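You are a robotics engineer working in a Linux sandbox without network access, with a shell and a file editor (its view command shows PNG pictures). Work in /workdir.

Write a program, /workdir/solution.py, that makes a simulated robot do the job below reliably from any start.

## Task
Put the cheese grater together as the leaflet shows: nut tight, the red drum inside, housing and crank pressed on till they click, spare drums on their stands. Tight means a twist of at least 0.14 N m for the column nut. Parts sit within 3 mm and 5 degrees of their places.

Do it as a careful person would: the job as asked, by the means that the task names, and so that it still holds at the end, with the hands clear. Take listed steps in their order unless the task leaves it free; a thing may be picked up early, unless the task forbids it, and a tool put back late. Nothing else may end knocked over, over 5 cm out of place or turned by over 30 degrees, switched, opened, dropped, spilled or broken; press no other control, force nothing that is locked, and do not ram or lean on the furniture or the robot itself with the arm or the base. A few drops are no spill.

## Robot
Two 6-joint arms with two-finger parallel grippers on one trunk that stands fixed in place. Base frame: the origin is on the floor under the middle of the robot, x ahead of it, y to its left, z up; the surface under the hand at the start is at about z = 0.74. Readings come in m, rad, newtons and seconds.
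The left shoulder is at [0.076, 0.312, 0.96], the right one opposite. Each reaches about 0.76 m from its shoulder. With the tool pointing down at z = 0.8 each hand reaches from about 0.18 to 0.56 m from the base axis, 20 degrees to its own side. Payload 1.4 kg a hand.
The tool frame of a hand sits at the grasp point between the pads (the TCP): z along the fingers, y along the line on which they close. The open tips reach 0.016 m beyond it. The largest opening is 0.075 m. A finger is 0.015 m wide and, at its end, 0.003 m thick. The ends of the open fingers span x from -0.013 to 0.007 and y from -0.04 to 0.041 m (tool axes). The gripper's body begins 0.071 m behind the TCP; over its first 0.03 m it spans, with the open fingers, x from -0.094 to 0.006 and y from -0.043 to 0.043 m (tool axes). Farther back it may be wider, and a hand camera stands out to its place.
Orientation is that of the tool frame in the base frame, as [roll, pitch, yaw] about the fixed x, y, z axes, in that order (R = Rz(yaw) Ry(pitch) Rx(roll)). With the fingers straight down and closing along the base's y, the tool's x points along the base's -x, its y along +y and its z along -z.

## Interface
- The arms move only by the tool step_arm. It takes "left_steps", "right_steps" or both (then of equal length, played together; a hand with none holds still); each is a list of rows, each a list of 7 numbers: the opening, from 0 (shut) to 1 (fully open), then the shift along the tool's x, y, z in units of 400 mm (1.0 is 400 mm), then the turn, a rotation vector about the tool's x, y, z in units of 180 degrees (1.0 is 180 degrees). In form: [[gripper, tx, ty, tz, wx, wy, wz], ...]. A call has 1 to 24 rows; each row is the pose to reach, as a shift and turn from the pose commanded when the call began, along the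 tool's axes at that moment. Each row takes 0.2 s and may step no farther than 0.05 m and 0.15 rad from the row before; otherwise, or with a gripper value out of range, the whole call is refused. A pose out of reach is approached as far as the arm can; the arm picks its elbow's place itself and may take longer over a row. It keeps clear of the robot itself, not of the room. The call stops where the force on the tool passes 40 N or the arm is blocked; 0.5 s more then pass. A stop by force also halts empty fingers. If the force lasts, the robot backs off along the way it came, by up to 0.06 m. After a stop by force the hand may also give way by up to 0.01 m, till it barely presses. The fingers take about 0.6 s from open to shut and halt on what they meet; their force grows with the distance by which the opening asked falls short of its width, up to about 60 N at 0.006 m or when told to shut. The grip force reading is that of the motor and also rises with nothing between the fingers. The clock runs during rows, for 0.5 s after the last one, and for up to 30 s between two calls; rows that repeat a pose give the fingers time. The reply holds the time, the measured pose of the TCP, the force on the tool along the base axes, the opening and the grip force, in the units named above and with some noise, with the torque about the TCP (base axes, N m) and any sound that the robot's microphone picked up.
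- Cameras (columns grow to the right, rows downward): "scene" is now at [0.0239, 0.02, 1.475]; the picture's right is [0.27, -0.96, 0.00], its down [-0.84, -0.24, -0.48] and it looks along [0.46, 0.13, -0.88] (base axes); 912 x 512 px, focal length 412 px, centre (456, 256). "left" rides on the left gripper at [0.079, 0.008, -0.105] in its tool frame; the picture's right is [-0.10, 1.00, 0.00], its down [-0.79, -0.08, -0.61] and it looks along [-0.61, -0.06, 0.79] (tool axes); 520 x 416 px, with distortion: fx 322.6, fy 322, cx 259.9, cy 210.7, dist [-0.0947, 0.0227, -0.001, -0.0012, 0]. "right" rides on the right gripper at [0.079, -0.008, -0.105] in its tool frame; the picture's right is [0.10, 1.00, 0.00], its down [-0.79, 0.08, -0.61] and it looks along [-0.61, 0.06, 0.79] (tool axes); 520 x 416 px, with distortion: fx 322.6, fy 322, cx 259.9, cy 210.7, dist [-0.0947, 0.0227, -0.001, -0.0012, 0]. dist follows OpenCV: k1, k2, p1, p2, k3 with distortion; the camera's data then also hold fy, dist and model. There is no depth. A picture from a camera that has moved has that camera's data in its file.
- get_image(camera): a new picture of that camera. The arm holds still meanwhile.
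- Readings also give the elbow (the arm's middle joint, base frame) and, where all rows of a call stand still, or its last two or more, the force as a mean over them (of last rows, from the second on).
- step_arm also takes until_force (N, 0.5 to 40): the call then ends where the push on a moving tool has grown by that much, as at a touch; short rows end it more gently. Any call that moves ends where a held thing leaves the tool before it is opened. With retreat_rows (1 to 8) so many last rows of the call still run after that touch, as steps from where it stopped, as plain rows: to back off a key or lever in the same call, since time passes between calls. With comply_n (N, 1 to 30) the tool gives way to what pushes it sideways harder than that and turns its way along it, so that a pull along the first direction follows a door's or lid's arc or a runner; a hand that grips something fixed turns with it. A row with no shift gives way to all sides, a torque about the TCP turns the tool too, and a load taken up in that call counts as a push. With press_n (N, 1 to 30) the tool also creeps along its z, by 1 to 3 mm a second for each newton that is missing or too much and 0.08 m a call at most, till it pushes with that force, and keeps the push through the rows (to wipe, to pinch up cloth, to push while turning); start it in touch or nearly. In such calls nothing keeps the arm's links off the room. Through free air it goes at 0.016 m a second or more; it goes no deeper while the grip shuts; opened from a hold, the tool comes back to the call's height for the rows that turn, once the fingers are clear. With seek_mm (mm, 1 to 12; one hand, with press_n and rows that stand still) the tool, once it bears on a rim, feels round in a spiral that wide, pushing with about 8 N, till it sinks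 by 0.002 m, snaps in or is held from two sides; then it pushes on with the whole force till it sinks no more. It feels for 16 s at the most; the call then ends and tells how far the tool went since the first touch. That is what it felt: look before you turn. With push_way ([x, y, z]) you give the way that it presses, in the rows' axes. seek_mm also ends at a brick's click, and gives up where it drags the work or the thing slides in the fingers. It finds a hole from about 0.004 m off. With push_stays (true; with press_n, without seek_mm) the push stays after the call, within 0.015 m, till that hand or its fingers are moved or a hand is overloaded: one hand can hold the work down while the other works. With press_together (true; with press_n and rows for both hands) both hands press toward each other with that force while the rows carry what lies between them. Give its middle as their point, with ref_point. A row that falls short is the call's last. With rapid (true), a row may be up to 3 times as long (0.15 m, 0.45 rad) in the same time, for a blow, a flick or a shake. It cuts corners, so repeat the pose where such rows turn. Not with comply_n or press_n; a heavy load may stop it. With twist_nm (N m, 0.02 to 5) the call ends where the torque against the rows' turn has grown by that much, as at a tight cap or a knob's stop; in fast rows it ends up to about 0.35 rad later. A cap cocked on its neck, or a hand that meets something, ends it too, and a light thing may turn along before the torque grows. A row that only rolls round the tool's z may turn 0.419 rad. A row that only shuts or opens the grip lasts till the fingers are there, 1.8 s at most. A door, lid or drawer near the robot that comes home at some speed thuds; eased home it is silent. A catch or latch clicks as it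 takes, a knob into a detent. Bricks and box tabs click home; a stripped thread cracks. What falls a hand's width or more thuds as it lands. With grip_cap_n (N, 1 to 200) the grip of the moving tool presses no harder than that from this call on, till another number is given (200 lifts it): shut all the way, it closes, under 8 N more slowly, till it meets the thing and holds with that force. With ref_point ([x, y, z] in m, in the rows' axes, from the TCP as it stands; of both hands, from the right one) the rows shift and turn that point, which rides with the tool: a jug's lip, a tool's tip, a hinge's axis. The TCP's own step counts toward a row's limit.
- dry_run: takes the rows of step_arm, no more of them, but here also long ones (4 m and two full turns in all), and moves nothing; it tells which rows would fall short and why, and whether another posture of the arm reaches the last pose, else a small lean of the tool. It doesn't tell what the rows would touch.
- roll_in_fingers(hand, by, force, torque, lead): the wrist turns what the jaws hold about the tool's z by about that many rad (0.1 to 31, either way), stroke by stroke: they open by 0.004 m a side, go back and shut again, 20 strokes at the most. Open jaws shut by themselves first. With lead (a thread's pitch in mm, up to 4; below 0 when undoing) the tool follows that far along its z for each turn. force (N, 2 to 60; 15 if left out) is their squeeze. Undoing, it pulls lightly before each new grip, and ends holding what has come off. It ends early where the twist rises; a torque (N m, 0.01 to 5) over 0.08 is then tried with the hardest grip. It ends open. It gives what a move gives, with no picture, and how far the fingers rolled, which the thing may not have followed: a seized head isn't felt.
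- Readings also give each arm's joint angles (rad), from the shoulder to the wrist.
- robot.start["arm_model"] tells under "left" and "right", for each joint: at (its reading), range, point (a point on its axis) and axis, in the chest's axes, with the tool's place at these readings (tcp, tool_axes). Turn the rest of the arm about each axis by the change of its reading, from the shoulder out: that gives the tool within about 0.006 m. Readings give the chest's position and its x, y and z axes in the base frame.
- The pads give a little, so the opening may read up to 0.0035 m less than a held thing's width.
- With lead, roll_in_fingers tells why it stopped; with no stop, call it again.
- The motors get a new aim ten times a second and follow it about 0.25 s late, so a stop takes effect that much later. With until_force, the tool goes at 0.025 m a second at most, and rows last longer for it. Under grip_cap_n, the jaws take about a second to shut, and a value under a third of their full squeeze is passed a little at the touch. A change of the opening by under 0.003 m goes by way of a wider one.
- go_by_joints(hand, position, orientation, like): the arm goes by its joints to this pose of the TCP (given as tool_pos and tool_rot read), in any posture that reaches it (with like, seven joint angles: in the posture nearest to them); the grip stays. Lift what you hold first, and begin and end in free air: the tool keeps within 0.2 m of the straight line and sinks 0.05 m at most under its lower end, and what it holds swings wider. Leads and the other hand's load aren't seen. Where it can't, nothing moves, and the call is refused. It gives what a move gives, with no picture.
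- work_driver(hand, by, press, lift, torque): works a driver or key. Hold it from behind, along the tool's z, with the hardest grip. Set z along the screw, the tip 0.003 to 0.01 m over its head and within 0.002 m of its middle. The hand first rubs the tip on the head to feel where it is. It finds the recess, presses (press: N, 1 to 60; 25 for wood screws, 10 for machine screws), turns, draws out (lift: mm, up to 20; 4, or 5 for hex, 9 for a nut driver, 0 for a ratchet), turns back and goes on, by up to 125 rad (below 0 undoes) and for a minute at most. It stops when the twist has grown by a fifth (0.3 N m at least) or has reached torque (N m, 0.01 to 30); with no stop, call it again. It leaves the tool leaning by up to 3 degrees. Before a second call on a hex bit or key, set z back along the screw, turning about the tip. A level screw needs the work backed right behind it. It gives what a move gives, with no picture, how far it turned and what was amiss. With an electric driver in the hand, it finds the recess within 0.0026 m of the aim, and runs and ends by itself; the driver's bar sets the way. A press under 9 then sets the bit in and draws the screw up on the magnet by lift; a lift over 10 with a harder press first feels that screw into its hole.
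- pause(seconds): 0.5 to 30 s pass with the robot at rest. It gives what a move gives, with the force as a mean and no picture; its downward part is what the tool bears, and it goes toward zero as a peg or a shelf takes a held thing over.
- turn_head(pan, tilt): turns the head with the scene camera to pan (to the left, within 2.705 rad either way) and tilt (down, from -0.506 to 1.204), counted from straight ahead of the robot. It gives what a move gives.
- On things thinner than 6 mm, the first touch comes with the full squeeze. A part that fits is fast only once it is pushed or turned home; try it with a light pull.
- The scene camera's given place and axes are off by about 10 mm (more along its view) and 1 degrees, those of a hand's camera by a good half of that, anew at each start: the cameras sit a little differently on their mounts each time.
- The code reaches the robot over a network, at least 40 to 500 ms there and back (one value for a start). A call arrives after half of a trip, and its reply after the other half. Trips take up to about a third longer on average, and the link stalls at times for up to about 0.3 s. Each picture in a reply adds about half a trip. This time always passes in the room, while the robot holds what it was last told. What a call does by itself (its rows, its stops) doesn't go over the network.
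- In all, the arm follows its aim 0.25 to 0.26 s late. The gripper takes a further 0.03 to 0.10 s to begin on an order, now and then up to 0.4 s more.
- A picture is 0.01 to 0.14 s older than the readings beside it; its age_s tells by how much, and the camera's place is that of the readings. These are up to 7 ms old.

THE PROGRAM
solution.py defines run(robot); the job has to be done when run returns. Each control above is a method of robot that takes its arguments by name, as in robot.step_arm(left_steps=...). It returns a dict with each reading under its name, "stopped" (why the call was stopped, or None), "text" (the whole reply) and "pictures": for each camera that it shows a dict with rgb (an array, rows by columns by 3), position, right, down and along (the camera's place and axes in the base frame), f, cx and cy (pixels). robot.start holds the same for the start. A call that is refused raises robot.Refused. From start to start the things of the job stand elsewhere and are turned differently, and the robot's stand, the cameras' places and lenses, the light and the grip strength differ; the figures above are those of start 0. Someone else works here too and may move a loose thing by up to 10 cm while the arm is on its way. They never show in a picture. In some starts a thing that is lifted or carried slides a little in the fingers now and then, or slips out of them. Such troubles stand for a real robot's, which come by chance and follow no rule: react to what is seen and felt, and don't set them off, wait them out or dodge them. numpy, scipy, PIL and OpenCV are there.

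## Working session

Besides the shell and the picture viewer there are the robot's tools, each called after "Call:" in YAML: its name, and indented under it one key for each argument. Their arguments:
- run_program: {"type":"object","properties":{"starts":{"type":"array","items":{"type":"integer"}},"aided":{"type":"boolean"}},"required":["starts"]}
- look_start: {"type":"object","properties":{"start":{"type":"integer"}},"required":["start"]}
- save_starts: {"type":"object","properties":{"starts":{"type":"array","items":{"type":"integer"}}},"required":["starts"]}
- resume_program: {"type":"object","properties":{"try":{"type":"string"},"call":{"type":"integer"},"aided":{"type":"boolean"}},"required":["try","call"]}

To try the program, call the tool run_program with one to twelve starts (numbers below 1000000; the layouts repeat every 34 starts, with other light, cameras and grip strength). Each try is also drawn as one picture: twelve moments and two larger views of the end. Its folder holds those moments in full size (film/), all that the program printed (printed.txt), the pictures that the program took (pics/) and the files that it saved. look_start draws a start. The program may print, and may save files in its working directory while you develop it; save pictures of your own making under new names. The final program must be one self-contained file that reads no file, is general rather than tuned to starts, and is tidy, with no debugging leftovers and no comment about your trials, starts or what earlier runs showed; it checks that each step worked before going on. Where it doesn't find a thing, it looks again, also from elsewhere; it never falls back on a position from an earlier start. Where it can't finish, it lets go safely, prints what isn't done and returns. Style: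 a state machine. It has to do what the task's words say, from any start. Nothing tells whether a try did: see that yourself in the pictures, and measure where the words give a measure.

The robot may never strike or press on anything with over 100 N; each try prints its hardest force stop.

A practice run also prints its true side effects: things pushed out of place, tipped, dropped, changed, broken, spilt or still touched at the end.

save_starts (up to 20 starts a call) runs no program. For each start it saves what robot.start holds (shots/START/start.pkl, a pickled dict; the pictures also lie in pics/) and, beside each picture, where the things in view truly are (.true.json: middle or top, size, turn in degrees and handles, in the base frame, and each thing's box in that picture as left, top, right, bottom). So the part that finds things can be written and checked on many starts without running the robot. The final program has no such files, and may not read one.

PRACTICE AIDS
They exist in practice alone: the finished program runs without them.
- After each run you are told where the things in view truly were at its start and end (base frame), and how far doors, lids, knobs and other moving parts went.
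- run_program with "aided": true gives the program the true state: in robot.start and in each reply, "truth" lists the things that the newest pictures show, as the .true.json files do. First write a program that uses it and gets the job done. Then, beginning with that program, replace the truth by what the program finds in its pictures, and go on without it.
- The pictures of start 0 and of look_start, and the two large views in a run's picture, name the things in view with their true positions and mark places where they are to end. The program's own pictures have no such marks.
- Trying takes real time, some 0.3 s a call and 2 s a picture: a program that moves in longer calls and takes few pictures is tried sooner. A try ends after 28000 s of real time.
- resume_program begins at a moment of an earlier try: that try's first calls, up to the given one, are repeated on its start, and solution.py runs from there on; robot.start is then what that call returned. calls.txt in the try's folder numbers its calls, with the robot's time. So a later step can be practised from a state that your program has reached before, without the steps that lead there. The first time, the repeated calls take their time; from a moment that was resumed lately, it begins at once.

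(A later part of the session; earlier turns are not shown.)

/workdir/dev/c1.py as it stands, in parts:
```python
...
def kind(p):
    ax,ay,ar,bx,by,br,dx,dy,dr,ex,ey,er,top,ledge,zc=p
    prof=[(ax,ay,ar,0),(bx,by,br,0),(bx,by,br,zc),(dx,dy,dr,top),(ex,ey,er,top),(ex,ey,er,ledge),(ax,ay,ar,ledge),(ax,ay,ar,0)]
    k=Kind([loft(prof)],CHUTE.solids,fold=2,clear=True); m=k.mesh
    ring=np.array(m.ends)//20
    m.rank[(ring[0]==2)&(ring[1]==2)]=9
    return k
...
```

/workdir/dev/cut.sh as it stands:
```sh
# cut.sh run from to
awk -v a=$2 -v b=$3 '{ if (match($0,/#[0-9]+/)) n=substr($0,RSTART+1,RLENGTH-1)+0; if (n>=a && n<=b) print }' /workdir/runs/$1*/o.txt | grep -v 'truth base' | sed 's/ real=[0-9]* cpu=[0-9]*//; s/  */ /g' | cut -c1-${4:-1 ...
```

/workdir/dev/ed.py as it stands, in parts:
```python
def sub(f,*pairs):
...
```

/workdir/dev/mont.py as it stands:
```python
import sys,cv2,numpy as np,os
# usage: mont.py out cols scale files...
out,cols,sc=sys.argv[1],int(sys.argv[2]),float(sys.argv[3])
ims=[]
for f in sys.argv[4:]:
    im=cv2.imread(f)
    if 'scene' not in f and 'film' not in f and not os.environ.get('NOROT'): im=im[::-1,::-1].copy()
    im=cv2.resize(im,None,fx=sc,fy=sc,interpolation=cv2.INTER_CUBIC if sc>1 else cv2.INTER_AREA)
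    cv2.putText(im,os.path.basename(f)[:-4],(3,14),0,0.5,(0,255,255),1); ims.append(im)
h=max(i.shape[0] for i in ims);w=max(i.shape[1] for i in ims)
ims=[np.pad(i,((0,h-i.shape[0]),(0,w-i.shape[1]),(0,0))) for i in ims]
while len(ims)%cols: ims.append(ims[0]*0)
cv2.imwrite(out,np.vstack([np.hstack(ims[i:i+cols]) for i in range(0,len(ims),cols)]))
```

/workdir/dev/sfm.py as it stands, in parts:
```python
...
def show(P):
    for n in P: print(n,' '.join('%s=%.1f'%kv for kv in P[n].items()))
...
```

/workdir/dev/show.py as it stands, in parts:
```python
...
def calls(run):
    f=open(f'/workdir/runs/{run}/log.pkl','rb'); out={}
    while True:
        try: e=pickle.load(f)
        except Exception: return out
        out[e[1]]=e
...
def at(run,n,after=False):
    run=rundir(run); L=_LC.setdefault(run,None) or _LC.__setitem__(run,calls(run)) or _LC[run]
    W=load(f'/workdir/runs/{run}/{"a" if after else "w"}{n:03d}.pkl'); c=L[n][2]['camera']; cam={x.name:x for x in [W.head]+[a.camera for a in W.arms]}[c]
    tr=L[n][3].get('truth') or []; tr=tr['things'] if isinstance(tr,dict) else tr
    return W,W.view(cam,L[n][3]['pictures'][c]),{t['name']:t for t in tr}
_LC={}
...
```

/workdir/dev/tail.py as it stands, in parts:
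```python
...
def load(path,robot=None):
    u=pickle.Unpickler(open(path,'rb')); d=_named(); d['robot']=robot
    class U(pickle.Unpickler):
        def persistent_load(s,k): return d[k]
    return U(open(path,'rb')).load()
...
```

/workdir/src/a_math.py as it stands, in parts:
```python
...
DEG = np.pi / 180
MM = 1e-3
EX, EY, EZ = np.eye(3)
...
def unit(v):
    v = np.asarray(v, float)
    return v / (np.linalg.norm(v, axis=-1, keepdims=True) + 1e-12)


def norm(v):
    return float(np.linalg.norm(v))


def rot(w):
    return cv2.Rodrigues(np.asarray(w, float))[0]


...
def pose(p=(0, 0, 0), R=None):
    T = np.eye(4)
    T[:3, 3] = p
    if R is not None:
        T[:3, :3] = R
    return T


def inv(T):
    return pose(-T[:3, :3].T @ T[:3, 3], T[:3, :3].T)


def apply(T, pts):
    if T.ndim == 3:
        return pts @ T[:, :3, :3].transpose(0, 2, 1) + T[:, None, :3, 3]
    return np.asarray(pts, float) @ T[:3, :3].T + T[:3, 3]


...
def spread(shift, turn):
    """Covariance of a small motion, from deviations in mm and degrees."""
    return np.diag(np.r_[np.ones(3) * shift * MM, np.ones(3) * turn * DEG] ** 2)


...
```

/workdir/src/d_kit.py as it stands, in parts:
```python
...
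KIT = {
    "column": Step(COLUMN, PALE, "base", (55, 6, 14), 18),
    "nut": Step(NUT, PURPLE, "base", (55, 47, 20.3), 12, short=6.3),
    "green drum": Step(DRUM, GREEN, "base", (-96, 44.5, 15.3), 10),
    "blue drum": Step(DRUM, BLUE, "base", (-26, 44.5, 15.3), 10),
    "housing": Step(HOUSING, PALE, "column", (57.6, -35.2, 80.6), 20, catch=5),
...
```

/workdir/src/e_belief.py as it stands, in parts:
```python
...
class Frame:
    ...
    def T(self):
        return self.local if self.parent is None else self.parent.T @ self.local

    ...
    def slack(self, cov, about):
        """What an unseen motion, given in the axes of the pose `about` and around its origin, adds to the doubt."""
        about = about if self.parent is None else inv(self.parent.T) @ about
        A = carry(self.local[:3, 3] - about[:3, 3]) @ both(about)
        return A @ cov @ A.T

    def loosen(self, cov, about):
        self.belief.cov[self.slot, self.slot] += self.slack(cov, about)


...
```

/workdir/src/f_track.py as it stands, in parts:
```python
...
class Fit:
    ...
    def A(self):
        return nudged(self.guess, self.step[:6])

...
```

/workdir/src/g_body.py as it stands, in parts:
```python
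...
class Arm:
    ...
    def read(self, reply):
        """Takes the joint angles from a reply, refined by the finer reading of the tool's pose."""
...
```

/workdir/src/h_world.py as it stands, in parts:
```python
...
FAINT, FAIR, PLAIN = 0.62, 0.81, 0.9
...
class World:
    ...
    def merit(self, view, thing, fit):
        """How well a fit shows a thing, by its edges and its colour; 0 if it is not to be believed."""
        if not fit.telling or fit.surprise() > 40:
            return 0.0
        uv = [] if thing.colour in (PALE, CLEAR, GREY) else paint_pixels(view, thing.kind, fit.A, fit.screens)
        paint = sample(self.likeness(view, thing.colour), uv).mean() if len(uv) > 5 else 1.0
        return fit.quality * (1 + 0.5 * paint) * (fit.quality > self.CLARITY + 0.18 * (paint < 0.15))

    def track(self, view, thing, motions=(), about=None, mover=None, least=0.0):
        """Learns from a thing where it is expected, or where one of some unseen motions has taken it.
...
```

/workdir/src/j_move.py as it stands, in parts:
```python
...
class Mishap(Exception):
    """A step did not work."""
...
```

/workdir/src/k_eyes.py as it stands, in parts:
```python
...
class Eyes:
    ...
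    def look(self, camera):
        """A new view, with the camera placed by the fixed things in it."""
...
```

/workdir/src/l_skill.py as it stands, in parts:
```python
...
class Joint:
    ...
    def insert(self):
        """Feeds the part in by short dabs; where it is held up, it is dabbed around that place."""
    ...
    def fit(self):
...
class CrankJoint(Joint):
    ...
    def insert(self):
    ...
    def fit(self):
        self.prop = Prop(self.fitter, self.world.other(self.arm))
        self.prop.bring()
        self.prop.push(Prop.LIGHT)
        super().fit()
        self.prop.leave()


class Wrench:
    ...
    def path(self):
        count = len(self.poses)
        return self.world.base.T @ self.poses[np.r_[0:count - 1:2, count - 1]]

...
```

```bash
cd /workdir && ls runs/039_start334/pics | grep png | tr '\n' ' '; bash dev/cut.sh 040_start339 351 380; bash dev/cut.sh 040_start332 281 316
```

```text
000_left.png 000_right.png 000_scene.png 006_scene.png 010_left.png 013_left.png 015_left.png 018_left.png 023_right.png 026_right.png 028_right.png 031_right.png 032_scene.png 034_right.png 038_right.png 042_right.png 046_right.png 048_right.png 056_right.png 058_scene.png 060_right.png 065_left.png 070_left.png 073_left.png 075_left.png 085_left.png 099_left.png 108_left.png 117_left.png 126_left.png 135_left.png 144_left.png 152_left.png 157_left.png 168_left.png 169_scene.png 171_left.png 173_left.png 177_left.png 181_left.png 183_left.png 187_left.png 188_scene.png 190_left.png 192_left.png 196_left.png 198_left.png 202_left.png 211_scene.png 213_left.png 215_left.png 218_left.png 224_left.png 226_left.png 232_left.png 235_left.png 239_left.png 242_left.png 244_left.png 248_left.png 249_scene.png 252_right.png 254_right.png 258_right.png 261_right.png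 268_left.png 270_left.png 275_left.png 277_left.png 281_left.png 289_left.png 291_left.png 292_scene.png 294_left.png 296_left.png 300_left.png 302_left.png 306_left.png 317_left.png 321_left.png 322_scene.png 325_right.png 327_right.png 329_right.png 331_right.png 335_right.png 337_right.png 339_left.png 347_right.png 356_right.png 357_scene.png 360_right.png 363_right.png 366_scene.png 368_right.png 370_right.png 374_left.png 379_left.png 381_left.png 383_left.png 388_left.png 389_scene.png 390_scene.png 392_left.png 394_left.png 398_left.png 400_left.png 404_left.png 414_left.png 415_scene.png 417_left.png 419_left.png 425_left.png 428_left.png 429_scene.png 431_left.png 432_scene.png 437_left.png 440_scene.png  #351 pic scene
== #351 t=956 real=1110 mem=191,cpu=178 inspect cup
 #353 pic left
 cup True q0.86 n305 s0 d[-0. -0. -0. 0. -0.3 0.3] err [-6.2 4.2 1.2] tilt 0.3/0
 find cup True 1.34 err [-6.2 4.2 1.2] tilt 0.3/0
== #353 t=964 real=1114 mem=191,cpu=180 plan cup
 plan left tilt 40 at [-4.7 -1.3 47.4] w 0.057 seat True cost 1.4
== #353 t=964 real=1115 mem=191,cpu=180 pick cup
 #355 pic left
 cup True q0.88 n296 s0 d[ 0.5 -0.3 0.1 -0.1 0.3 0. ] err [-6.2 4.7 0.9] tilt 0.2/0
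== #357 t=974 real=1122 mem=191,cpu=181 carry cup
 #359 pic left
 cup True q0.76 n303 s1 d[ 0.2 -0.8 0.3 0.3 0. 0. ] err [-5.7 3.6 0.4] tilt 1.0/0
 #360 NOTE None ["left hand out of reach, approached as far as the arm can: row 4 (row 4: the arm would meet the robot's body
PRINT Trouble: a pose was out of reach.
== #360 t=980 real=1130 mem=191,cpu=182 recover cup
 #364 pic left
 cup True q0.72 n306 s2 d[-0.1 0.1 0.1 0. 0.3 -0.2] err [-7. 1.7 0.9] tilt 0.5/1
== #368 t=997 real=1147 mem=191,cpu=183 search cup
 #372 pic scene
 #374 pic right
 cup True q0.89 n151 s2 d[ 0.9 2.1 -0.5 -0.1 0.2 0. ] err [-6.8 2.2 1.4] tilt 0.3/0
 cup True q0.89 n149 s0 d[-0. 0.2 -0.6 -1.5 -0.6 2.5] err [-7. 2. 1.9] tilt 0.4/0
 find cup True 1.34 err [-7. 2. 1.9] tilt 0.4/0
== #374 t=1013 real=1160 mem=191,cpu=187 inspect cup
 #376 pic right
 cup True q0.89 n255 s0 d[ 0. 0.1 0.1 -0.8 -0.2 0.9] err [-6.5 2.8 0.1] tilt 0.4/0
 find cup True 1.37 err [-6.5 2.8 0.1] tilt 0.4/0
== #376 t=1018 real=1164 mem=191,cpu=188 plan cup
 plan left tilt 50 at [-1.4 5.1 46.5] w 0.057 seat True cost 1.8
== #376 t=1018 real=1164 mem=191,cpu=188 pick cup
 #380 pic left
 cup True q0.82 n313 s1 d[ 0.1 0.9 -0.2 -0.6 0.2 -0.4] err [-6.4 3. 0.9] tilt 0.3/0
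 #281 pic scene
== #281 t=672 real=851 mem=190,cpu=139 inspect pusher
 #284 pic left
 pusher True q0.73 n272 s0 d[-0. 0. -0. -0. -0. -0.] err [ 1.4 -2.7 0.5] tilt 0.1/0
 find pusher True 1.13 err [ 1.4 -2.7 0.5] tilt 0.1/0
== #284 t=681 real=859 mem=190,cpu=143 plan pusher
 plan right tilt 70 at [-4.5 7.7 77.8] w 0.022 seat True cost 3.8
== #284 t=681 real=864 mem=190,cpu=147 pick pusher
 #288 pic right
 pusher True q0.66 n301 s6 d[ 2.9 1.3 0.6 -1.4 -0.6 0.1] err [-0.2 -2.3 1.2] tilt 1.4/0
== #290 t=702 real=876 mem=190,cpu=148 carry pusher
 #292 pic right
 pusher True q0.60 n277 s9 d[-1.4 0.2 -1.1 1.3 2. -0.1] err [ 0.9 -3.6 1. ] tilt 0.5/1
 #294 pic right
 pusher True q0.66 n279 s1 d[-0.1 -0.3 -0. 0.2 0.3 -0. ] err [ 1.3 -3.6 -0.6] tilt 0.4/0
== #294 t=708 real=886 mem=190,cpu=150 fit pusher
 #296 pic right
 pusher True q0.65 n277 s2 d[-0. -0. -0.1 0.1 0.3 0.1] err [ 1.2 -4.2 -0.7] tilt 0.5/0
 > to 48 #297 h 55.7 [ 3.4 1. 55.7] [ 0.6 -0.8 -0.2] F [-0.3, -1.3, 2.8] w 0.0202
 > to 48 #299 h 56.6 [ 5.1 2.5 56.6] [ 0.7 -1.5 -0. ] F [-0.2, -0.7, 1.7] w 0.0202
 #303 pic right
 pusher True q0.67 n278 s0 d[ 0. 0. -0. -0. 0. -0.] err [ 0.4 -2.6 -0.1] tilt 0.9/1
 #304 pic scene
 pusher True q0.76 n74 s11 d[-3.5 -3.3 -1.5 0.5 -0.3 0.1] err [2.2 0.3 2.7] tilt 0.4/1
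 #306 pic left
 pusher True q0.74 n192 s19 d[-0.7 -1.3 1.4 0.7 -0.6 -0. ] err [1.5 0.2 1.4] tilt 0.4/1
 > to 48 #307 h 48.4 [ 0.4 -0.1 48.4] [-0. -0. 0.] F [-1.1, -0.1, 1.5] w 0.0202
 > to 36 #308 h 36.5 [-0.2 0.2 36.5] [-0. -0. 0.] F [1.2, 1.7, 1.3] w 0.0202
 > to 25 #309 h 25.5 [ 0.3 0.1 25.5] [ 0.1 -0.2 0. ] F [-0.1, 0.2, 0.8] w 0.0202
 > to 13 #310 h 14.4 [-0.1 1.3 14.4] [ 0. -0. 0.2] F [-0.2, 0.1, 2.2] w 0.0202
 > to 2 #311 h 2.5 [ 0.5 -0.2 2.5] [-0. 0.1 0. ] F [-0.2, 0.0, 2.0] w 0.0202
 > to -4 #312 h -0.4 [ 0.9 0.4 -0.4] [ 0.2 -0.4 0. ] F [-2.7, -0.8, 4.0] w 0.0202
== #314 t=740 real=929 mem=190,cpu=152 verify pusher
 #315 pic right
 pusher True q0.65 n307 s3 d[-0.3 1.1 1. -1. -2. -0.1] err [ 2.7 -1.1 2.2] tilt 1.2/0
 misfit 1.1 mm 2.4 deg in base [ 53.6 -33.4 164.1]
 truth pusher [0.465, -0.093, 0.955] -90.0 0
== #315 t=740 real=931 mem=190,cpu=154 choose pusher
 #316 pic scene
== #316 t=740 real=934 mem=190,cpu=154 inspect cup
```

```bash
cd /workdir/runs/039_start334/pics && python3 /workdir/dev/mont.py /workdir/v/a.png 4 0.6 192_left.png 196_left.png 198_left.png 202_left.png 213_left.png 215_left.png 218_left.png 224_left.png; grep -n "#360 NOTE" /workdir/runs/040_start339/o.txt; grep -h "would meet" /workdir/runs/03[4-8]*/o.txt | cut -c1-220
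```

```text
429:  #360 NOTE None ["left hand out of reach, approached as far as the arm can: row 4 (row 4: the arm would meet the robot's body; short by 0.004 m and 0.0 rad)"]
  #188 NOTE None ["right hand out of reach, approached as far as the arm can: row 5 (row 5: the arm would meet the robot's body; short by 0.008 m and 0.0 rad)"]
```

View /workdir/v/a.png

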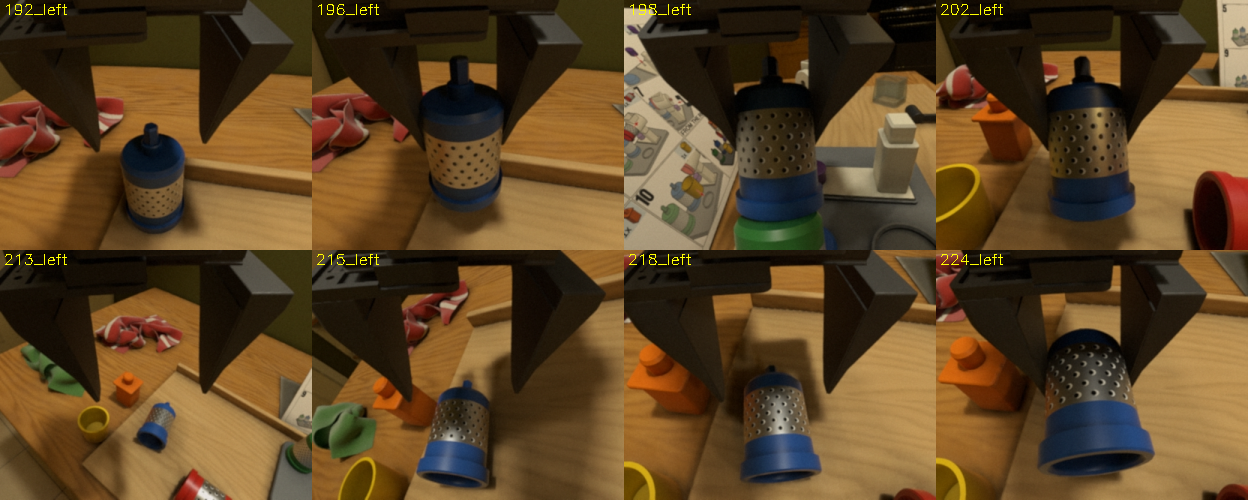

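```bash
cd /workdir && cat src/i_plan.py
```

```text
# ----------------------------------------------------------------------------
# Planning: clearances, grasps, paths and places to look from
# ----------------------------------------------------------------------------

REST = np.array([-0.7, -0.15, 1.65, 1.3, np.pi / 2, 0])
PARKED = np.array([-1.75, 0.1, 1.76, 1.2, np.pi / 2, 0])
SPARE, NUT_OPENING = 22 * MM, 39 * MM


class Obstacles:
    """The table and a set of solids and balls, to measure clearances against."""

    FAR = 0.04

    def __init__(self, placed, balls=None, table=TABLE):
        self.solids = [(solid, inv(T @ solid.T)) for kind, T in placed for solid in kind.solids]
        self.balls, self.table = balls, table

    @classmethod
    def around(cls, world, arm, skip=(), other_arm=True):
        """All that an arm has to keep clear of, but for what it holds and some things to skip."""
        other = world.other(arm)
        placed = [(t.kind, t.T) for t in world.things if t not in skip and t is not arm.load]
        balls = other.beads(other.tool.T[None], other.q[None], other.width) if other_arm else None
        return cls(placed, balls)

    def clearance(self, middles, radii=0.0):
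        """For each of a stack of sets of balls, the smallest gap to anything, up to FAR."""
        gaps = np.minimum((middles[..., 2] - radii).min(1) - self.table, self.FAR)
        centre = middles.mean(1)
        extent = (np.linalg.norm(middles - centre[:, None], axis=2) + radii).max(1)
        for solid, back in self.solids:
            near = np.flatnonzero(solid.distance(apply(back, centre)) - extent < gaps)
            if len(near):
                gaps[near] = np.minimum(gaps[near], (solid.distance(apply(back, middles[near])) - radii).min(1))
        if self.balls is not None:
            others, sizes = self.balls[0][0], self.balls[1]
            few = (sizes > 0.01) | (np.arange(len(sizes)) % 5 == 0)
            for ball, size in zip(others[few], np.maximum(sizes[few], 0.012)):
                near = np.flatnonzero(np.linalg.norm(centre - ball, axis=1) - extent - size < gaps)
                if len(near):
                    apart = np.linalg.norm(middles[near] - ball, axis=2) - radii - size
                    gaps[near] = np.minimum(gaps[near], apart.min(1))
        return gaps

    def hide(self, point, eyes):
        """How far, from 0 to 1, a point is hidden from each of some places."""
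        sights = point + np.linspace(0.12, 0.9, 14)[:, None] * (eyes - point)[:, None]
        return ramp(self.clearance(sights), 0.012, -0.003)


def opening_for(width):
    return np.minimum(width + np.minimum(width + 5 * MM, SPARE), OPEN)


class Grasps:
    """Ways in which the hand can hold a shape; grasps that its symmetry makes alike share a family."""

    def __init__(self, rows):
        self.G, self.widths, self.costs, self.firm, self.family = map(np.array, zip(*rows))
        self.families = self.family.max() + 1

    @classmethod
    def of(cls, kind):
        rows, families, itself = [], {}, Obstacles([(kind, np.eye(4))], table=-1)
        for grip in kind.grips:
            middles, radii = hand_beads([grip.width, grip.width + 8 * MM])
            for heading, lean, flip in product(grip.headings, range(0, 181, kind.lean_step), (0, 1)):
                G = grip.hand(heading, lean, flip)
                alike = (grip, lean, flip, heading % (360 // kind.fold) if kind.fold else 0)
                shut, closing = itself.clearance(apply(G, middles), np.where(radii > 0.01, radii, 0))
                if shut > -0.6 * MM and closing > 2.3 * MM:
                    rows.append((G, grip.width, grip.cost, grip.firm, families.setdefault(alike, len(families))))
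        return cls(rows)

    @classmethod
    def on_rim(cls):
        """Poses in which the half-open fingers bear on the rim of a drum's open end."""
        grip, rows = Grip((0, 0, 0), ANY, 26, 3), []
        for heading, lean, flip in product(grip.headings, range(100, 181, 10), (0, 1)):
            G = grip.hand(heading, lean, flip)
            beads = apply(G, hand_beads(opening_for(grip.width))[0][0])
            foremost = beads[np.linalg.norm(beads[:, :2], axis=1) < 30 * MM, 2].max()
            rows.append((shifted(G, -foremost * EZ), grip.width, (180 - lean) / 60, True, 0))
        return cls(rows)

    @classmethod
    def held(cls, arm):
        fold = arm.load.kind.fold or 72
        turns = [pose(R=rot(EZ * 2 * np.pi * k / fold)) for k in range(fold)]
        return cls([(turn @ inv(arm.load.local), arm.width, 0.0, True, 0) for turn in turns])


GRASPS = {kind: Grasps.of(kind) for kind in {step.kind for step in KIT.values()}}


def way_out(T):
    """The direction in which a hand leaves a grasp: back and up, in the plane of its fingers."""
    y, z = T[..., :3, 1], T[..., :3, 2]
    return unit(0.8 * (EZ - y * y[..., 2:]) - z)


class Station:
    """A pose at which a part is taken or left, with what each grasp costs there for each arm."""

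    def __init__(self, part, T, lift=0.04 * EZ, seat=False):
        self.part, self.T, self.lift, self.seat = part, T, lift, seat
        self.grasps, self.costs = GRASPS[part.kind], {}

    def assess(self, arm, obstacles, wanted=None, slack=0):
        """Fills in the costs of the grasps of the wanted families, and gives each family's least."""
        grasps = self.grasps
        allowed = grasps.firm & (arm.hand in KIT[self.part.name].hands) | (not self.seat)
        i = np.flatnonzero(allowed if wanted is None else allowed & wanted[grasps.family])
        T = self.T @ grasps.G[i]
        cost = grasps.costs[i] + 1.2 * np.arccos(np.clip(-T[:, 2, 2], -1, 1)) ** 2
        itself = Obstacles([(self.part.kind, self.T)], table=-1)
        checks = [(0, 0, True), (0, 1, False), (0.05, 0, True), (0.025, 0, True), (0, 0, False)]
        for out, lifted, _ in checks[:3]:
            room = arm.solve(shifted(T, out * way_out(T) + lifted * self.lift))[1]
            i, T, cost = (a[room > 0.06 - 0.05 * slack] for a in (i, T, cost + 0.6 * ramp(room, 0.3, 0.06) ** 2))
        for out, lifted, is_open in checks:
            if not len(i):
                break
            there = shifted(T, out * way_out(T) + lifted * self.lift)
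            widths = opening_for(grasps.widths[i]) if is_open else grasps.widths[i]
            beads = arm.beads(there, arm.solve(there)[0], widths)
            clear = obstacles.clearance(*beads)
            cost = cost + 0.35 * ramp(clear, 0.012, 0) ** 2
            if out:
                clear = np.minimum(clear, itself.clearance(*beads) + 2 * MM)
            i, T, cost = (a[clear > -2 * MM * slack] for a in (i, T, cost))
        if len(i):
            cost = cost + 0.6 * obstacles.hide(apply(self.T, self.part.kind.mesh.middle) + self.lift,
                                               (T @ arm.camera.local)[:, :3, 3] + self.lift)
        self.costs[arm] = np.full(len(grasps.G), np.inf)
        self.costs[arm][i] = cost
        least = np.full(grasps.families, np.inf)
        np.minimum.at(least, grasps.family[i], cost)
        return least

    def best(self, arm, family):
        return int(np.argmin(np.where(self.grasps.family == family, self.costs[arm], np.inf)))


class Transfer:
    """One carry: the arm, its grasp in the part's axes, and the station where the part is left."""

    def __init__(self, arm, family, origin, target, cost):
        i = origin.best(arm, family)
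        self.arm, self.grasp, self.width = arm, origin.grasps.G[i], origin.grasps.widths[i]
        self.family, self.target, self.cost = family, target, cost


class Planner:
    """Chooses grasps, stopovers, paths and viewpoints."""

    STOPOVER_COST = 3.0

    def __init__(self, world):
        self.world = world
        self.rng = np.random.default_rng(0)

    def free_spots(self, part, count=6):
        """Well-spread places on the board with room for a part."""
        world = self.world
        inset = part.kind.mesh.radius * 0.75
        x, y = np.arange(-0.43 + inset, 0.43 - inset, 0.015), np.arange(-0.165 + inset, 0.14 - inset, 0.012)
        spots = apply(world.board.T, np.stack(np.meshgrid(x, y, 0.02), -1).reshape(-1, 3))
        others = Obstacles([(t.kind, t.T) for t in world.things if t not in (part, world.board)], table=-1)
        others.FAR = 0.2
        room = np.minimum(others.clearance(spots[:, None]), world.bare(spots)) - inset
        merit = np.where(room > 0.004, np.minimum(room, 0.04) - 0.3 * np.abs(spots[:, 0] - 0.38), -np.inf)
        chosen = []
        while len(chosen) < count and np.isfinite(merit.max()):
            chosen.append(spots[merit.argmax()])
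            merit[np.linalg.norm(spots - chosen[-1], axis=1) < 0.09] = -np.inf
        return chosen

    def stopovers(self, part, any_way_up):
        """Stations on the board at which a part can be put down."""
        others = Obstacles([(t.kind, t.T) for t in self.world.things if t is not part])
        ways = [R for R in part.kind.ways_to_lie(30) if any_way_up or R[2] @ part.kind.rests[0][2] > 0.99]
        poses = [part.kind.laid(R, spot, TABLE + 12 * MM) for spot in self.free_spots(part) for R in ways]
        return [Station(part, T) for T in poses
                if others.clearance(apply(T, part.kind.hull)[None] + 6 * MM * EZ) > 4 * MM]

    def seats(self, part):
        """The stations at which a part is let go of when it has been fitted."""
        world, step = self.world, KIT[part.name]
        way = world.way(part)
        T = shifted(world.home(part), -step.short * way)
        rolls = world.shaft_turn + np.arange(30, 360, 60) * DEG if part.kind is CRANK else [0]
        return [Station(part, T @ pose(R=rot(EZ * roll)), (step.short - step.stroke - step.hover) * way, True)
                for roll in rolls]

    def placing(self, arm, stations):
        """The best pose at which an arm can leave its load, held as it is, at one of some stations."""
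        obstacles, grasps = Obstacles.around(self.world, arm, other_arm=False), Grasps.held(arm)
        for station in stations:
            station.grasps = grasps
        costs = [station.assess(arm, obstacles, slack=1)[0] for station in stations]
        if not np.isfinite(costs).any():
            return None
        station = stations[np.argmin(costs)]
        return station.T @ grasps.G[station.best(arm, 0)] @ arm.load.local

    def bearing(self, arm, drum):
        """The best pose, in a drum's axes, in which a hand can push it home."""
        station = Station(drum, drum.T, -0.02 * drum.T[:3, 2])
        station.grasps = Grasps.on_rim()
        least = station.assess(arm, Obstacles.around(self.world, arm, [drum]), slack=1)[0]
        return station.grasps.G[station.best(arm, 0)] if np.isfinite(least) else None

    def transfer(self, part, shunned=()):
        """The first carry on the cheapest way to one of a part's seats, with stopovers if need be."""
        arms, families = self.world.arms, GRASPS[part.kind].families
        obstacles = [Obstacles.around(self.world, arm, [part], other_arm=False) for arm in arms]

        def assess(stations, wanted=None):
            masks = [None, None] if wanted is None else wanted.reshape(2, -1)
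            return np.array([np.concatenate([s.assess(*entry) for entry in zip(arms, obstacles, masks)])
                             for s in stations]).reshape(len(stations), 2 * families)

        def cheapest(stations, costs):
            if not np.isfinite(costs).any():
                return None
            k, way = np.unravel_index(costs.argmin(), costs.shape)
            return Transfer(arms[way // families], way % families, origin, stations[k], costs.min())

        origin, seats = Station(part, part.T), self.seats(part)
        take, leave = assess([origin])[0], assess(seats)
        for arm, family in shunned:
            take[arms.index(arm) * families + family] += 1.5
        best = cheapest(seats, take + leave)
        if best is not None and best.cost < take.min() + leave.min() + self.STOPOVER_COST:
            return best
        leave = leave.min(0)
        for thorough in (False, True):
            stops = self.stopovers(part, thorough)
            at = assess(stops, None if thorough else np.isfinite(take) | np.isfinite(leave))
            onward = (at + leave).min(1, initial=np.inf) + self.STOPOVER_COST
            for _ in range(2 * thorough):
                relay = (at + onward[:, None]).min(0, initial=np.inf)
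                onward = np.minimum(onward, (at + relay).min(1, initial=np.inf) + self.STOPOVER_COST)
            via = cheapest(stops, take + at + onward[:, None])
            if via is not None or best is not None:
                return min(filter(None, (best, via)), key=lambda t: t.cost)
        return None

    def stroke(self, nut):
        """The arm, and its hand's poses in the base's axes, that turn the nut best in one grip."""
        world, best = self.world, (0, None, None)
        for arm, lean in product(world.arms, np.arange(-50, 66, 2.5)):
            G = pose(12.5 * MM * EZ, rot(EY * (180 - lean) * DEG)) @ pose([1 * MM, 0, -10 * MM])
            poses = np.array([world.seat(nut) @ pose(R=rot(-EZ * turn * DEG)) @ G for turn in range(0, 480, 4)])
            q, room = arm.solve(world.base.T @ poses)
            middles, radii = arm.beads(world.base.T @ poses, q, NUT_OPENING)
            obstacles = Obstacles.around(world, arm, [nut], other_arm=False)
            for palm_room, worth in ((8 * MM, 1.0), (4 * MM, 0.7), (0, 0.4)):
                free = room > 0.03
                if free.any():
                    free[free] = obstacles.clearance(middles[free], radii + palm_room * (radii > 0.01)) > -1.5 * MM
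                for first, last in np.flatnonzero(np.diff(np.r_[False, free, False])).reshape(-1, 2):
                    spare = max(last - first - 28, 0) // 2
                    merit = worth * (min(last - first, 28) - 1) * np.cos(lean * DEG) ** 2
                    best = max(best, (merit, arm, poses[first + spare:last - spare]), key=lambda entry: entry[0])
        return best[1:]

    def gaps(self, arm, obstacles, q, width):
        """Clearance of an arm and its load in each of some postures."""
        T = np.array([arm.tool.stand @ arm.chain.forward(row + arm.tool.terms[0]) for row in q])
        gaps = obstacles.clearance(*arm.beads(T, q, width))
        if arm.load is not None:
            gaps = np.minimum(gaps, obstacles.clearance(apply(T @ arm.load.local, arm.load.kind.hull)))
        return gaps

    def hemmed_in(self, arm):
        return self.gaps(arm, Obstacles.around(self.world, arm), arm.q[None], arm.width)[0] < 8 * MM

    def path(self, arm, goal, width):
        """Postures that lead to the goal's through free air, with as wide a margin as can be had, or None."""
        ways = (self.way(arm, goal, width, margin * MM, wild)
                for margin, wild in ((22, False), (13, False), (13, True), (6, True)))
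        return next(filter(None, ways), None)

    def way(self, arm, goal, width, margin, wild):
        obstacles, start = Obstacles.around(self.world, arm), arm.q
        ends = self.gaps(arm, obstacles, np.array([start, goal]), width)
        A, B = arm.tool.T, arm.tool.place(goal)

        def length(a, b):
            return norm((b - a) * [0.4, 0.4, 0.3, 0.25, 0.17, 0.12])

        def free(a, b):
            q = np.linspace(a, b, 2 + int(length(a, b) / 0.018))
            from_ends = np.array([(length(start, row), length(row, goal)) for row in q])
            want = np.minimum(margin, (ends + 7 * margin * from_ends).min(1)) - 1.5 * MM
            return all((self.gaps(arm, obstacles, q[k::3], width) > want[k::3]).all() for k in range(min(3, len(q))))

        def exits(T, q):
            moves = [h * EZ + back * unit(arm.chain.points[1] - T[:3, 3]) for h, back in
                     ((0.04, 0), (0.09, 0), (0.03, 0.06), (0.1, 0.08), (0.16, 0.03), (0.2, 0.12), (0.05, 0.15))]
            moves += [d * way_out(T) for d in (0.05, 0.11)] + [d * EY + 0.03 * EZ for d in (-0.08, 0.08)]
            if wild:
                moves = self.rng.normal(0, 0.08, (25, 3)) + 0.07 * EZ
            near = arm.solve(np.array([shifted(T, d) for d in moves]))[0]
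            near = np.clip(near, arm.chain.low + 0.05, arm.chain.high - 0.05)
            return [row for row in near if row[2] + arm.chain.crook > 0.3 and free(q, row)]

        if free(start, goal):
            return [goal]
        routes = list(product([start] + exits(A, start), [goal] + exits(B, goal)))
        routes += [(a, np.r_[(a[0] + b[0]) / 2, REST[1:3], (a[3:] + b[3:]) / 2], b) for a, b in routes]
        routes.sort(key=lambda r: sum(length(a, b) for a, b in zip([start, *r], [*r, goal])))
        for route in routes[:250]:
            if all(free(a, b) for a, b in zip(route, route[1:])):
                return [*route, goal]
        return None

    def viewpoints(self, arm, point, far, prefer, subject):
        """Postures, best first, from which an arm's camera has a clear view of a point."""
        n = 2500
        heading, dip = self.rng.uniform(-np.pi, np.pi, n), self.rng.uniform(5, 85, n) * DEG
        sight = np.column_stack([np.cos(dip) * np.cos(heading), np.cos(dip) * np.sin(heading), -np.sin(dip)])
        y = unit(np.cross(sight, self.rng.normal(size=(n, 3))))
        distance = far * self.rng.uniform(0.85, 1.7, n)
        T = np.tile(np.eye(4), (n, 1, 1))
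        T[:, :3] = np.stack([np.cross(y, sight), y, sight, point - distance[:, None] * sight], 2)
        T = T @ pose(R=rot(-EX * 0.27)) @ inv(arm.camera.local)
        q, room = arm.solve(T)
        cost = 1.5 * distance / far + 0.5 * np.linalg.norm(q - (arm.q + REST) / 2, axis=1) + prefer(sight)
        i = np.flatnonzero(room > 0.1)
        i = i[np.argsort(cost[i])][:500]
        if not len(i):
            return []
        i = i[Obstacles.around(self.world, arm).clearance(*arm.beads(T[i], q[i], OPEN)) > 0.025]
        if not len(i):
            return []
        hidden = Obstacles.around(self.world, arm, subject).hide(point, point - distance[i, None] * sight[i])
        return q[i[np.argsort(cost[i] + 3 * hidden)]]
```

```bash
cd /workdir && cat dev/show.py dev/ed.py; sed -n 1,200p src/e_belief.py | grep -n -A12 -E "def (slack|loosen|put|ride_on|seen_from)"; cat src/k_eyes.py
```

```text
"""show.py run n n n : pictures with the belief (as of the next saved state) drawn in"""
exec(open('/workdir/dev/lib.py').read()); VERBOSE=0; exec(open('/workdir/dev/tail.py').read())
def calls(run):
    f=open(f'/workdir/runs/{run}/log.pkl','rb'); out={}
    while True:
        try: e=pickle.load(f)
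        except Exception: return out
        out[e[1]]=e
def rundir(r): return os.path.basename(sorted(glob.glob(f'/workdir/runs/{r}*'))[0])
def world_at(run,n,after=False):
    if not after: return load(f'/workdir/runs/{run}/w{n:03d}.pkl')
    fs=sorted((int(os.path.basename(f)[1:-4])+(.5 if '/s' in f[-10:] else 0),f) for f in glob.glob(f'/workdir/runs/{run}/[sw][0-9]*.pkl'))
    f=([f for k,f in fs if k>n] or [fs[-1][1]])[0]; o=load(f); return o if isinstance(o,World) else o[0].world
if __name__=='__main__' and len(sys.argv)>2 and sys.argv[0].endswith('show.py'):
    run=rundir(sys.argv[1]); L=calls(run); ims=[]
    for a in sys.argv[2:]:
        raw=a.endswith('r'); n=int(a.rstrip('r')); c=L[n][2]['camera']; p=L[n][3]['pictures'][c]
        f=f'/workdir/runs/{run}/a{n:03d}.pkl'; W=load(f) if os.path.exists(f) else world_at(run,n)
        cam={x.name:x for x in [W.head]+[a.camera for a in W.arms]}[c]; v=W.view(cam,p)
        im=draw(W,v,1.7 if len(sys.argv)>3 else 2.4,things=[W.leaflet] if raw else None)
        if c=='scene' and len(sys.argv)>3: im=im[150:721,333:1217]
        ims.append(im)
    grid(ims,min(2,len(ims)))
def at(run,n,after=False):
    run=rundir(run); L=_LC.setdefault(run,None) or _LC.__setitem__(run,calls(run)) or _LC[run]
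    W=load(f'/workdir/runs/{run}/{"a" if after else "w"}{n:03d}.pkl'); c=L[n][2]['camera']; cam={x.name:x for x in [W.head]+[a.camera for a in W.arms]}[c]
    tr=L[n][3].get('truth') or []; tr=tr['things'] if isinstance(tr,dict) else tr
    return W,W.view(cam,L[n][3]['pictures'][c]),{t['name']:t for t in tr}
_LC={}
def zoom(W,v,p,r=60,sc=6,things=None,gamma=.6):
    im=draw(W,v,sc,things,gamma); im=cv2.copyMakeBorder(im,r*sc,r*sc,r*sc,r*sc,0); u=np.clip(v.pixel(p),0,v.size-1).astype(int)*sc
    return im[u[1]:u[1]+2*r*sc,u[0]:u[0]+2*r*sc]
def offset(run,n,W):
    L=_LC[rundir(run)]
    for k in sorted(L,key=lambda k:abs(k-n)):
        tr=L[k][3].get('truth') or []; tr=tr['things'] if isinstance(tr,dict) else tr
        for t in tr:
            if t['name']=='grater base' and L[k][0]=='get_image': return apply(W.base.T,[0,0,.016])-t['centre']
def sub(f,*pairs):
    f=f if '/' in f else __import__('glob').glob(f'/workdir/src/{f}_*.py')[0]
    s=open(f).read()
    for a,b in zip(pairs[::2],pairs[1::2]):
        if isinstance(a,tuple):
            i=s.index(a[0]); j=s.index(a[1],i+1) if a[1] else len(s); s=s[:i]+b+s[j:]
        else:
            assert a in s,(f,a)
            s=s.replace(a,b)
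    open(f,'w').write(s)
63:    def seen_from(self, other):
64-        """This frame's pose in the axes of another, and how that moves with each error."""
65-        if other is None:
66-            return self.T, self.slopes()
67-        A, B = other.T, self.T
68-        return inv(A) @ B, both(A).T @ (self.slopes() - carry(B[:3, 3] - A[:3, 3]) @ other.slopes())
69-
70:    def ride_on(self, parent):
71-        self.local, J = self.seen_from(parent)
72-        self.parent = parent
73-        self.belief.redefine(self.slot, J, 0)
74-
75:    def put(self, parent, local, cov):
76-        self.parent, self.local = parent, local
77-        self.belief.redefine(self.slot, 0 * self.belief.rows(self.slot), cov)
78-
79:    def slack(self, cov, about):
80-        """What an unseen motion, given in the axes of the pose `about` and around its origin, adds to the doubt."""
81-        about = about if self.parent is None else inv(self.parent.T) @ about
82-        A = carry(self.local[:3, 3] - about[:3, 3]) @ both(about)
83-        return A @ cov @ A.T
84-
85:    def loosen(self, cov, about):
86-        self.belief.cov[self.slot, self.slot] += self.slack(cov, about)
87-
88-
89-class Lens:
90-    """The errors, in pixels, of a camera's stated focal length and centre."""
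91-
92-    def __init__(self, belief):
93-        self.error = np.zeros(3)
94-        belief.enrol(self, np.eye(3))
95-
96-    def correct(self, step):
97-        self.error = self.error + step


# ----------------------------------------------------------------------------
# Looking
# ----------------------------------------------------------------------------

class Eyes:
    """Takes pictures, moving the head or a hand to do so, and learns from them."""

    def __init__(self, robot, world, planner, driver):
        self.robot, self.world, self.planner, self.driver = robot, world, planner, driver
        self.head_moved, self.base_lost = True, False

    def turn_head(self, pan, tilt):
        self.driver.call("turn_head", pan=pan, tilt=tilt)
        self.head_moved = True

    def look(self, camera):
        """A new view, with the camera placed by the fixed things in it."""
        world = self.world
        picture = self.robot.get_image(camera=camera.name)["pictures"][camera.name]
        if camera is world.head and self.head_moved:
            world.aim_head(picture)
            self.head_moved = False
        view = world.view(camera, picture)
        if camera is world.head:
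            world.track(view, world.deck)
        if world.base.known:
            self.follow_base(view)
            world.track(view, world.board)
            world.balance(view)
            world.follow_crank(view)
            for part in world.parts.values():
                if part.seated:
                    world.track(view, part)
        return view

    def follow_base(self, view):
        """Where a view misses the base, the head looks for it; work on it cannot go on if it has been moved far."""
        world, before = self.world, self.world.base.middle
        self.base_lost = world.track_base(view, FAIR) is False
        if self.base_lost and view.camera is world.head:
            self.base_lost = not world.find_base(view, before)
        elif self.base_lost:
            self.look(world.head)
            if self.base_lost or norm(world.base.middle - before) > 0.015:
                raise Mishap("the base is not where it was")
            world.track_base(view)

    def overview(self):
        """Clears the arms away and looks with the head."""
        self.driver.park()
        return self.look(self.world.head)

    def look_at(self, arm, point, far, prefer, subject=()):
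        """Takes an arm's camera to where it sees a point, and looks; None if there is no such place."""
        for q in self.planner.viewpoints(arm, point, far, prefer, subject)[:4]:
            if self.planner.path(arm, q, OPEN) is not None:
                self.driver.travel(arm, q, OPEN)
                return self.look(arm.camera)
        return None

    def look_again(self, arm, part):
        """Looks at a part from another side than the arm's camera is on."""
        last, subject = unit(part.middle - arm.camera.T[:3, 3]), [part, self.world.support(part)]
        return self.look_at(arm, part.middle, 0.2, lambda sight: 6 * np.abs(sight @ last - 0.5), subject)

    def all_in_place(self):
        """Whether the head sees the base and the loose parts, as far as they are in sight, where they were."""
        world, view = self.world, self.look(self.world.head)
        return not self.base_lost and not any(world.missing(view, part) for part in world.loose if part.known)

    def survey_parts(self, view):
        """Checks the loose parts in the head's view, and searches it for those that are not where they were."""
        world = self.world
        for part in [part for part in world.loose if not part.known or world.missing(view, part)]:
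            part.known = part.known and world.find(view, part, part.middle, 0.12)
            if not part.plainly_seen:
                world.find(view, part, least=part.match if part.known else FAINT)

    def take_stock(self, view, parts):
        """Sees from a hand's view how some loose parts lie, as far as they are in sight."""
        for part in parts:
            if part.known and self.world.track(view, part) is False:
                self.world.find(view, part, part.middle, 0.12, PLAIN)

    def sweep(self, wanted, first=()):
        """Looks at some points, and then along the table, with the hands till each wanted part is plainly seen."""
        spots = [(x, -0.04, 0.03) for x in (0.15, 0.36, 0.0, -0.15, -0.36, -0.52, 0.52)]
        for point in [*first, *apply(self.world.board.T, spots)]:
            wanted = [part for part in wanted if not part.plainly_seen]
            if not wanted:
                return
            view = self.look_at(self.nearer_arm(point), point, 0.3, lambda sight: 4 * np.abs(sight[:, 2] + 0.85))
            if view is not None:
                self.take_stock(view, self.world.loose)
                for part in wanted:
                    self.world.find(view, part, least=part.match if part.known else FAINT)

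    def read_shaft(self):
        """Looks at the red drum's shaft from two sides to see how its hexagon is turned."""
        world, votes = self.world, 0
        drum, (left, right) = world.parts["red drum"], world.arms
        self.driver.rest(left)
        for side in (-EZ, unit(EX - 0.5 * EZ)):
            wanted = unit(0.7 * side - drum.T[:3, 2])
            view = self.look_at(right, apply(drum.T, SHAFT.mesh.middle), 0.13,
                                lambda sight: 8 * np.linalg.norm(sight - wanted, axis=1), [drum, world.support(drum)])
            votes += 0 if view is None else world.shaft_vote(view)
        world.shaft_turn = np.angle(votes) / 6

    def nearer_arm(self, point):
        """The arm that is nearer to a point; the other one makes way."""
        arm = min(self.world.arms, key=lambda arm: norm(arm.chain.points[0] - point))
        self.driver.rest(self.world.other(arm))
        return arm

    def calibrate(self, arm):
        """Looks at the base from several sides, which tells where the hand and its camera truly are."""
        base, inward = self.world.base, -np.sign(arm.chain.points[0, 1])
        for far, heading, dip in ((0.3, 40, 60), (0.22, 10, 40), (0.2, 85, 45), (0.18, 45, 75)):
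            wanted = rot(EZ * inward * heading * DEG) @ rot(EY * dip * DEG) @ EX
            self.look_at(arm, base.middle, far, lambda sight: 6 * np.linalg.norm(sight - wanted, axis=1), [base])
```

```bash
cd /workdir && cat > /tmp/e.py <<'E'
import sys; sys.path.insert(0,'/workdir/dev')
from ed import sub
sub('h','''    def track_fitted(self, view, part):''','''    def track_load(self, view, arm):
        """Follows a held part. If it shows poorly, it may have slid far down between the pads or swung about them."""
        part, hand = arm.load, arm.tool.T
        slips = [spread(slip * np.array([1, 0.1, 1]), slip * np.array([0.1, 1.2, 0.1])) for slip in (0.5, 3, 8)]
        part.loosen(slips[0], hand)
        if self.track(view, part, slips[1:], hand, least=PLAIN) is not False:
            return True
        down, merits = -unit(hand[2, :3] * [1, 0, 1]), []
        guesses = [pose(slide * MM * down, rot(EY * swing * DEG)) @ part.local
                   for slide, swing in product((0, 10, 20), (0, -15, 15, -30, 30, -45, 45))]
        for part.local in guesses:
            merits.append(self.merit(view, part, self.fit(view, part, part, part.slack(2 * slips[1], hand))[0]))
        part.local = guesses[np.argmax(merits) * (max(merits) > max(FAIR, merits[0] + 0.12))]
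        return self.track(view, part, [2 * slips[1], slips[2]], hand) is not False

    def track_fitted(self, view, part):''')
sub('l',('''        part = arm.load
        if not arm.holding:''','''    def see_load'''),'''        if not arm.holding:
            raise Mishap(f"the {arm.load.name} slipped out of the fingers")
        return self.world.track_load(self.eyes.look(arm.camera), arm)

''')
E
python3 /tmp/e.py
cat > dev/t52.py <<'E'
"""in-hand merits, and recovery from synthetic big slips"""
import sys; A=sys.argv[1:]; sys.argv=['x']
exec(open('/workdir/dev/show.py').read())
from multiprocessing import Pool
import copy
def one(r):
    out=[]; rng=np.random.default_rng(int(r[-3:]))
    L=calls(r)
    for n in sorted(L):
        if L[n][0]!='get_image' or L[n][2]['camera']=='scene' or not os.path.exists(f'/workdir/runs/{r}/a{n:03d}.pkl'): continue
        W,v,tr=at(r,n,True); arm=[a for a in W.arms if a.camera is v.camera][0]
        if arm.load is None: continue
        p=arm.load; good=p.local.copy(); m=W.merit(v,p,W.fit(v,p,p,spread(0,0))[0])
        res=[]
        sl,sw=rng.uniform(0,22),rng.uniform(-40,40)
        for mode in (0,1):
            W,v,tr=at(r,n,True); arm=[a for a in W.arms if a.camera is v.camera][0]; p=arm.load
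            down=-unit(arm.tool.T[2,:3]*[1,0,1])
            p.local=inv(pose(sl*MM*down,rot(EY*sw*DEG)))@good
            t=time.process_time()
            if mode: ok=W.track_load(v,arm)
            else:
                slips=[spread(s*np.array([1,.1,1]),s*np.array([.1,1.2,.1])) for s in (.5,3,8)]; p.loosen(slips[0],arm.tool.T)
                ok=W.track(v,p,slips[1:],arm.tool.T) is not False
            e=norm(apply(p.local,p.kind.mesh.middle)-apply(good,p.kind.mesh.middle))/MM; a=np.arccos(np.clip(p.local[:3,2]@good[:3,2],-1,1))/DEG
            res.append(('lost' if not ok else 'good' if e<3 and a<5 else 'wrong',time.process_time()-t,e,a))
        out.append((r,n,p.name,m,sl,sw,res))
    _LC.clear()
    return out
if __name__=='__main__':
    rs=[os.path.basename(x) for g in A[0].split(',') for x in sorted(glob.glob(f'/workdir/runs/{g}*'))]
    R=sum(Pool(4).map(one,rs),[])
    from collections import Counter
    for name in KIT:
        x=[e for e in R if e[2]==name]
        if x: print(name,len(x),'merit',np.percentile([e[3] for e in x],[0,10,50])*100,'old',dict(Counter(e[6][0][0] for e in x)),'new',dict(Counter(e[6][1][0] for e in x)),'t %.1f'%max(e[6][1][1] for e in x))
    for e in [e for e in R if e[6][1][0]!='good'][:25]: print(e[0][-3:],e[1],e[2],'m %.2f slide %.0f swing %.0f'%e[3:6],e[6][1][0],'%.0f mm %.0f deg'%e[6][1][2:])
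E
nproc; OMP_NUM_THREADS=1 timeout 550 python3 dev/t52.py 038
```

```text
2
column 36 merit [ 86.4 116.2 123.9] old {'lost': 7, 'good': 17, 'wrong': 12} new {'good': 34, 'wrong': 2} t 2.5
nut 32 merit [104.6 106.6 112.3] old {'good': 21, 'wrong': 11} new {'good': 25, 'wrong': 7} t 1.0
green drum 30 merit [ 93.1  96.  101.6] old {'lost': 5, 'good': 16, 'wrong': 9} new {'good': 30} t 2.7
blue drum 30 merit [ 82.2  84.4 100.2] old {'lost': 12, 'good': 11, 'wrong': 7} new {'good': 30} t 2.9
housing 37 merit [76.1 83.3 90.6] old {'good': 25, 'lost': 10, 'wrong': 2} new {'good': 37} t 2.7
red drum 33 merit [75.9 81.7 90.7] old {'lost': 5, 'good': 19, 'wrong': 9} new {'lost': 1, 'good': 30, 'wrong': 2} t 4.3
crank 34 merit [ 90.3  93.5 104.8] old {'good': 23, 'wrong': 11} new {'good': 32, 'wrong': 2} t 2.1
chute 32 merit [89.  91.3 97.1] old {'wrong': 9, 'lost': 5, 'good': 18} new {'good': 30, 'wrong': 2} t 2.1
pusher 30 merit [69.5 72.4 80.2] old {'good': 20, 'wrong': 7, 'lost': 3} new {'good': 25, 'wrong': 2, 'lost': 3} t 2.3
cup 30 merit [82.6 86.3 93.8] old {'good': 19, 'lost': 4, 'wrong': 7} new {'good': 30} t 2.4
215 263 red drum m 0.77 slide 4 swing -25 lost 6 mm 25 deg
219 36 column m 1.25 slide 5 swing 25 wrong 7 mm 5 deg
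219 307 pusher m 0.73 slide 3 swing -37 wrong 1 mm 8 deg
220 256 crank m 1.09 slide 20 swing -33 wrong 15 mm 3 deg
221 62 nut m 1.16 slide 7 swing 33 wrong 6 mm 46 deg
221 212 red drum m 0.85 slide 1 swing -15 wrong 4 mm 4 deg
222 32 column m 0.86 slide 8 swing 16 wrong 5 mm 4 deg
222 290 crank m 1.17 slide 6 swing 25 wrong 6 mm 2 deg
222 343 pusher m 0.80 slide 17 swing 40 lost 28 mm 40 deg
223 297 pusher m 0.80 slide 16 swing -38 lost 25 mm 38 deg
224 52 nut m 1.08 slide 6 swing 34 wrong 11 mm 31 deg
224 72 nut m 1.07 slide 5 swing 34 wrong 12 mm 43 deg
224 227 red drum m 0.80 slide 17 swing 25 wrong 6 mm 7 deg
224 295 chute m 0.99 slide 18 swing -38 wrong 9 mm 28 deg
224 300 chute m 0.91 slide 20 swing -16 wrong 9 mm 27 deg
225 56 nut m 1.13 slide 8 swing 34 wrong 11 mm 36 deg
225 290 pusher m 0.74 slide 14 swing -27 wrong 7 mm 8 deg
226 54 nut m 1.07 slide 10 swing -36 wrong 0 mm 12 deg
227 50 nut m 1.12 slide 1 swing 38 wrong 10 mm 47 deg
227 55 nut m 1.12 slide 8 swing 32 wrong 12 mm 34 deg
227 293 pusher m 0.76 slide 4 swing 37 lost 26 mm 37 deg
```

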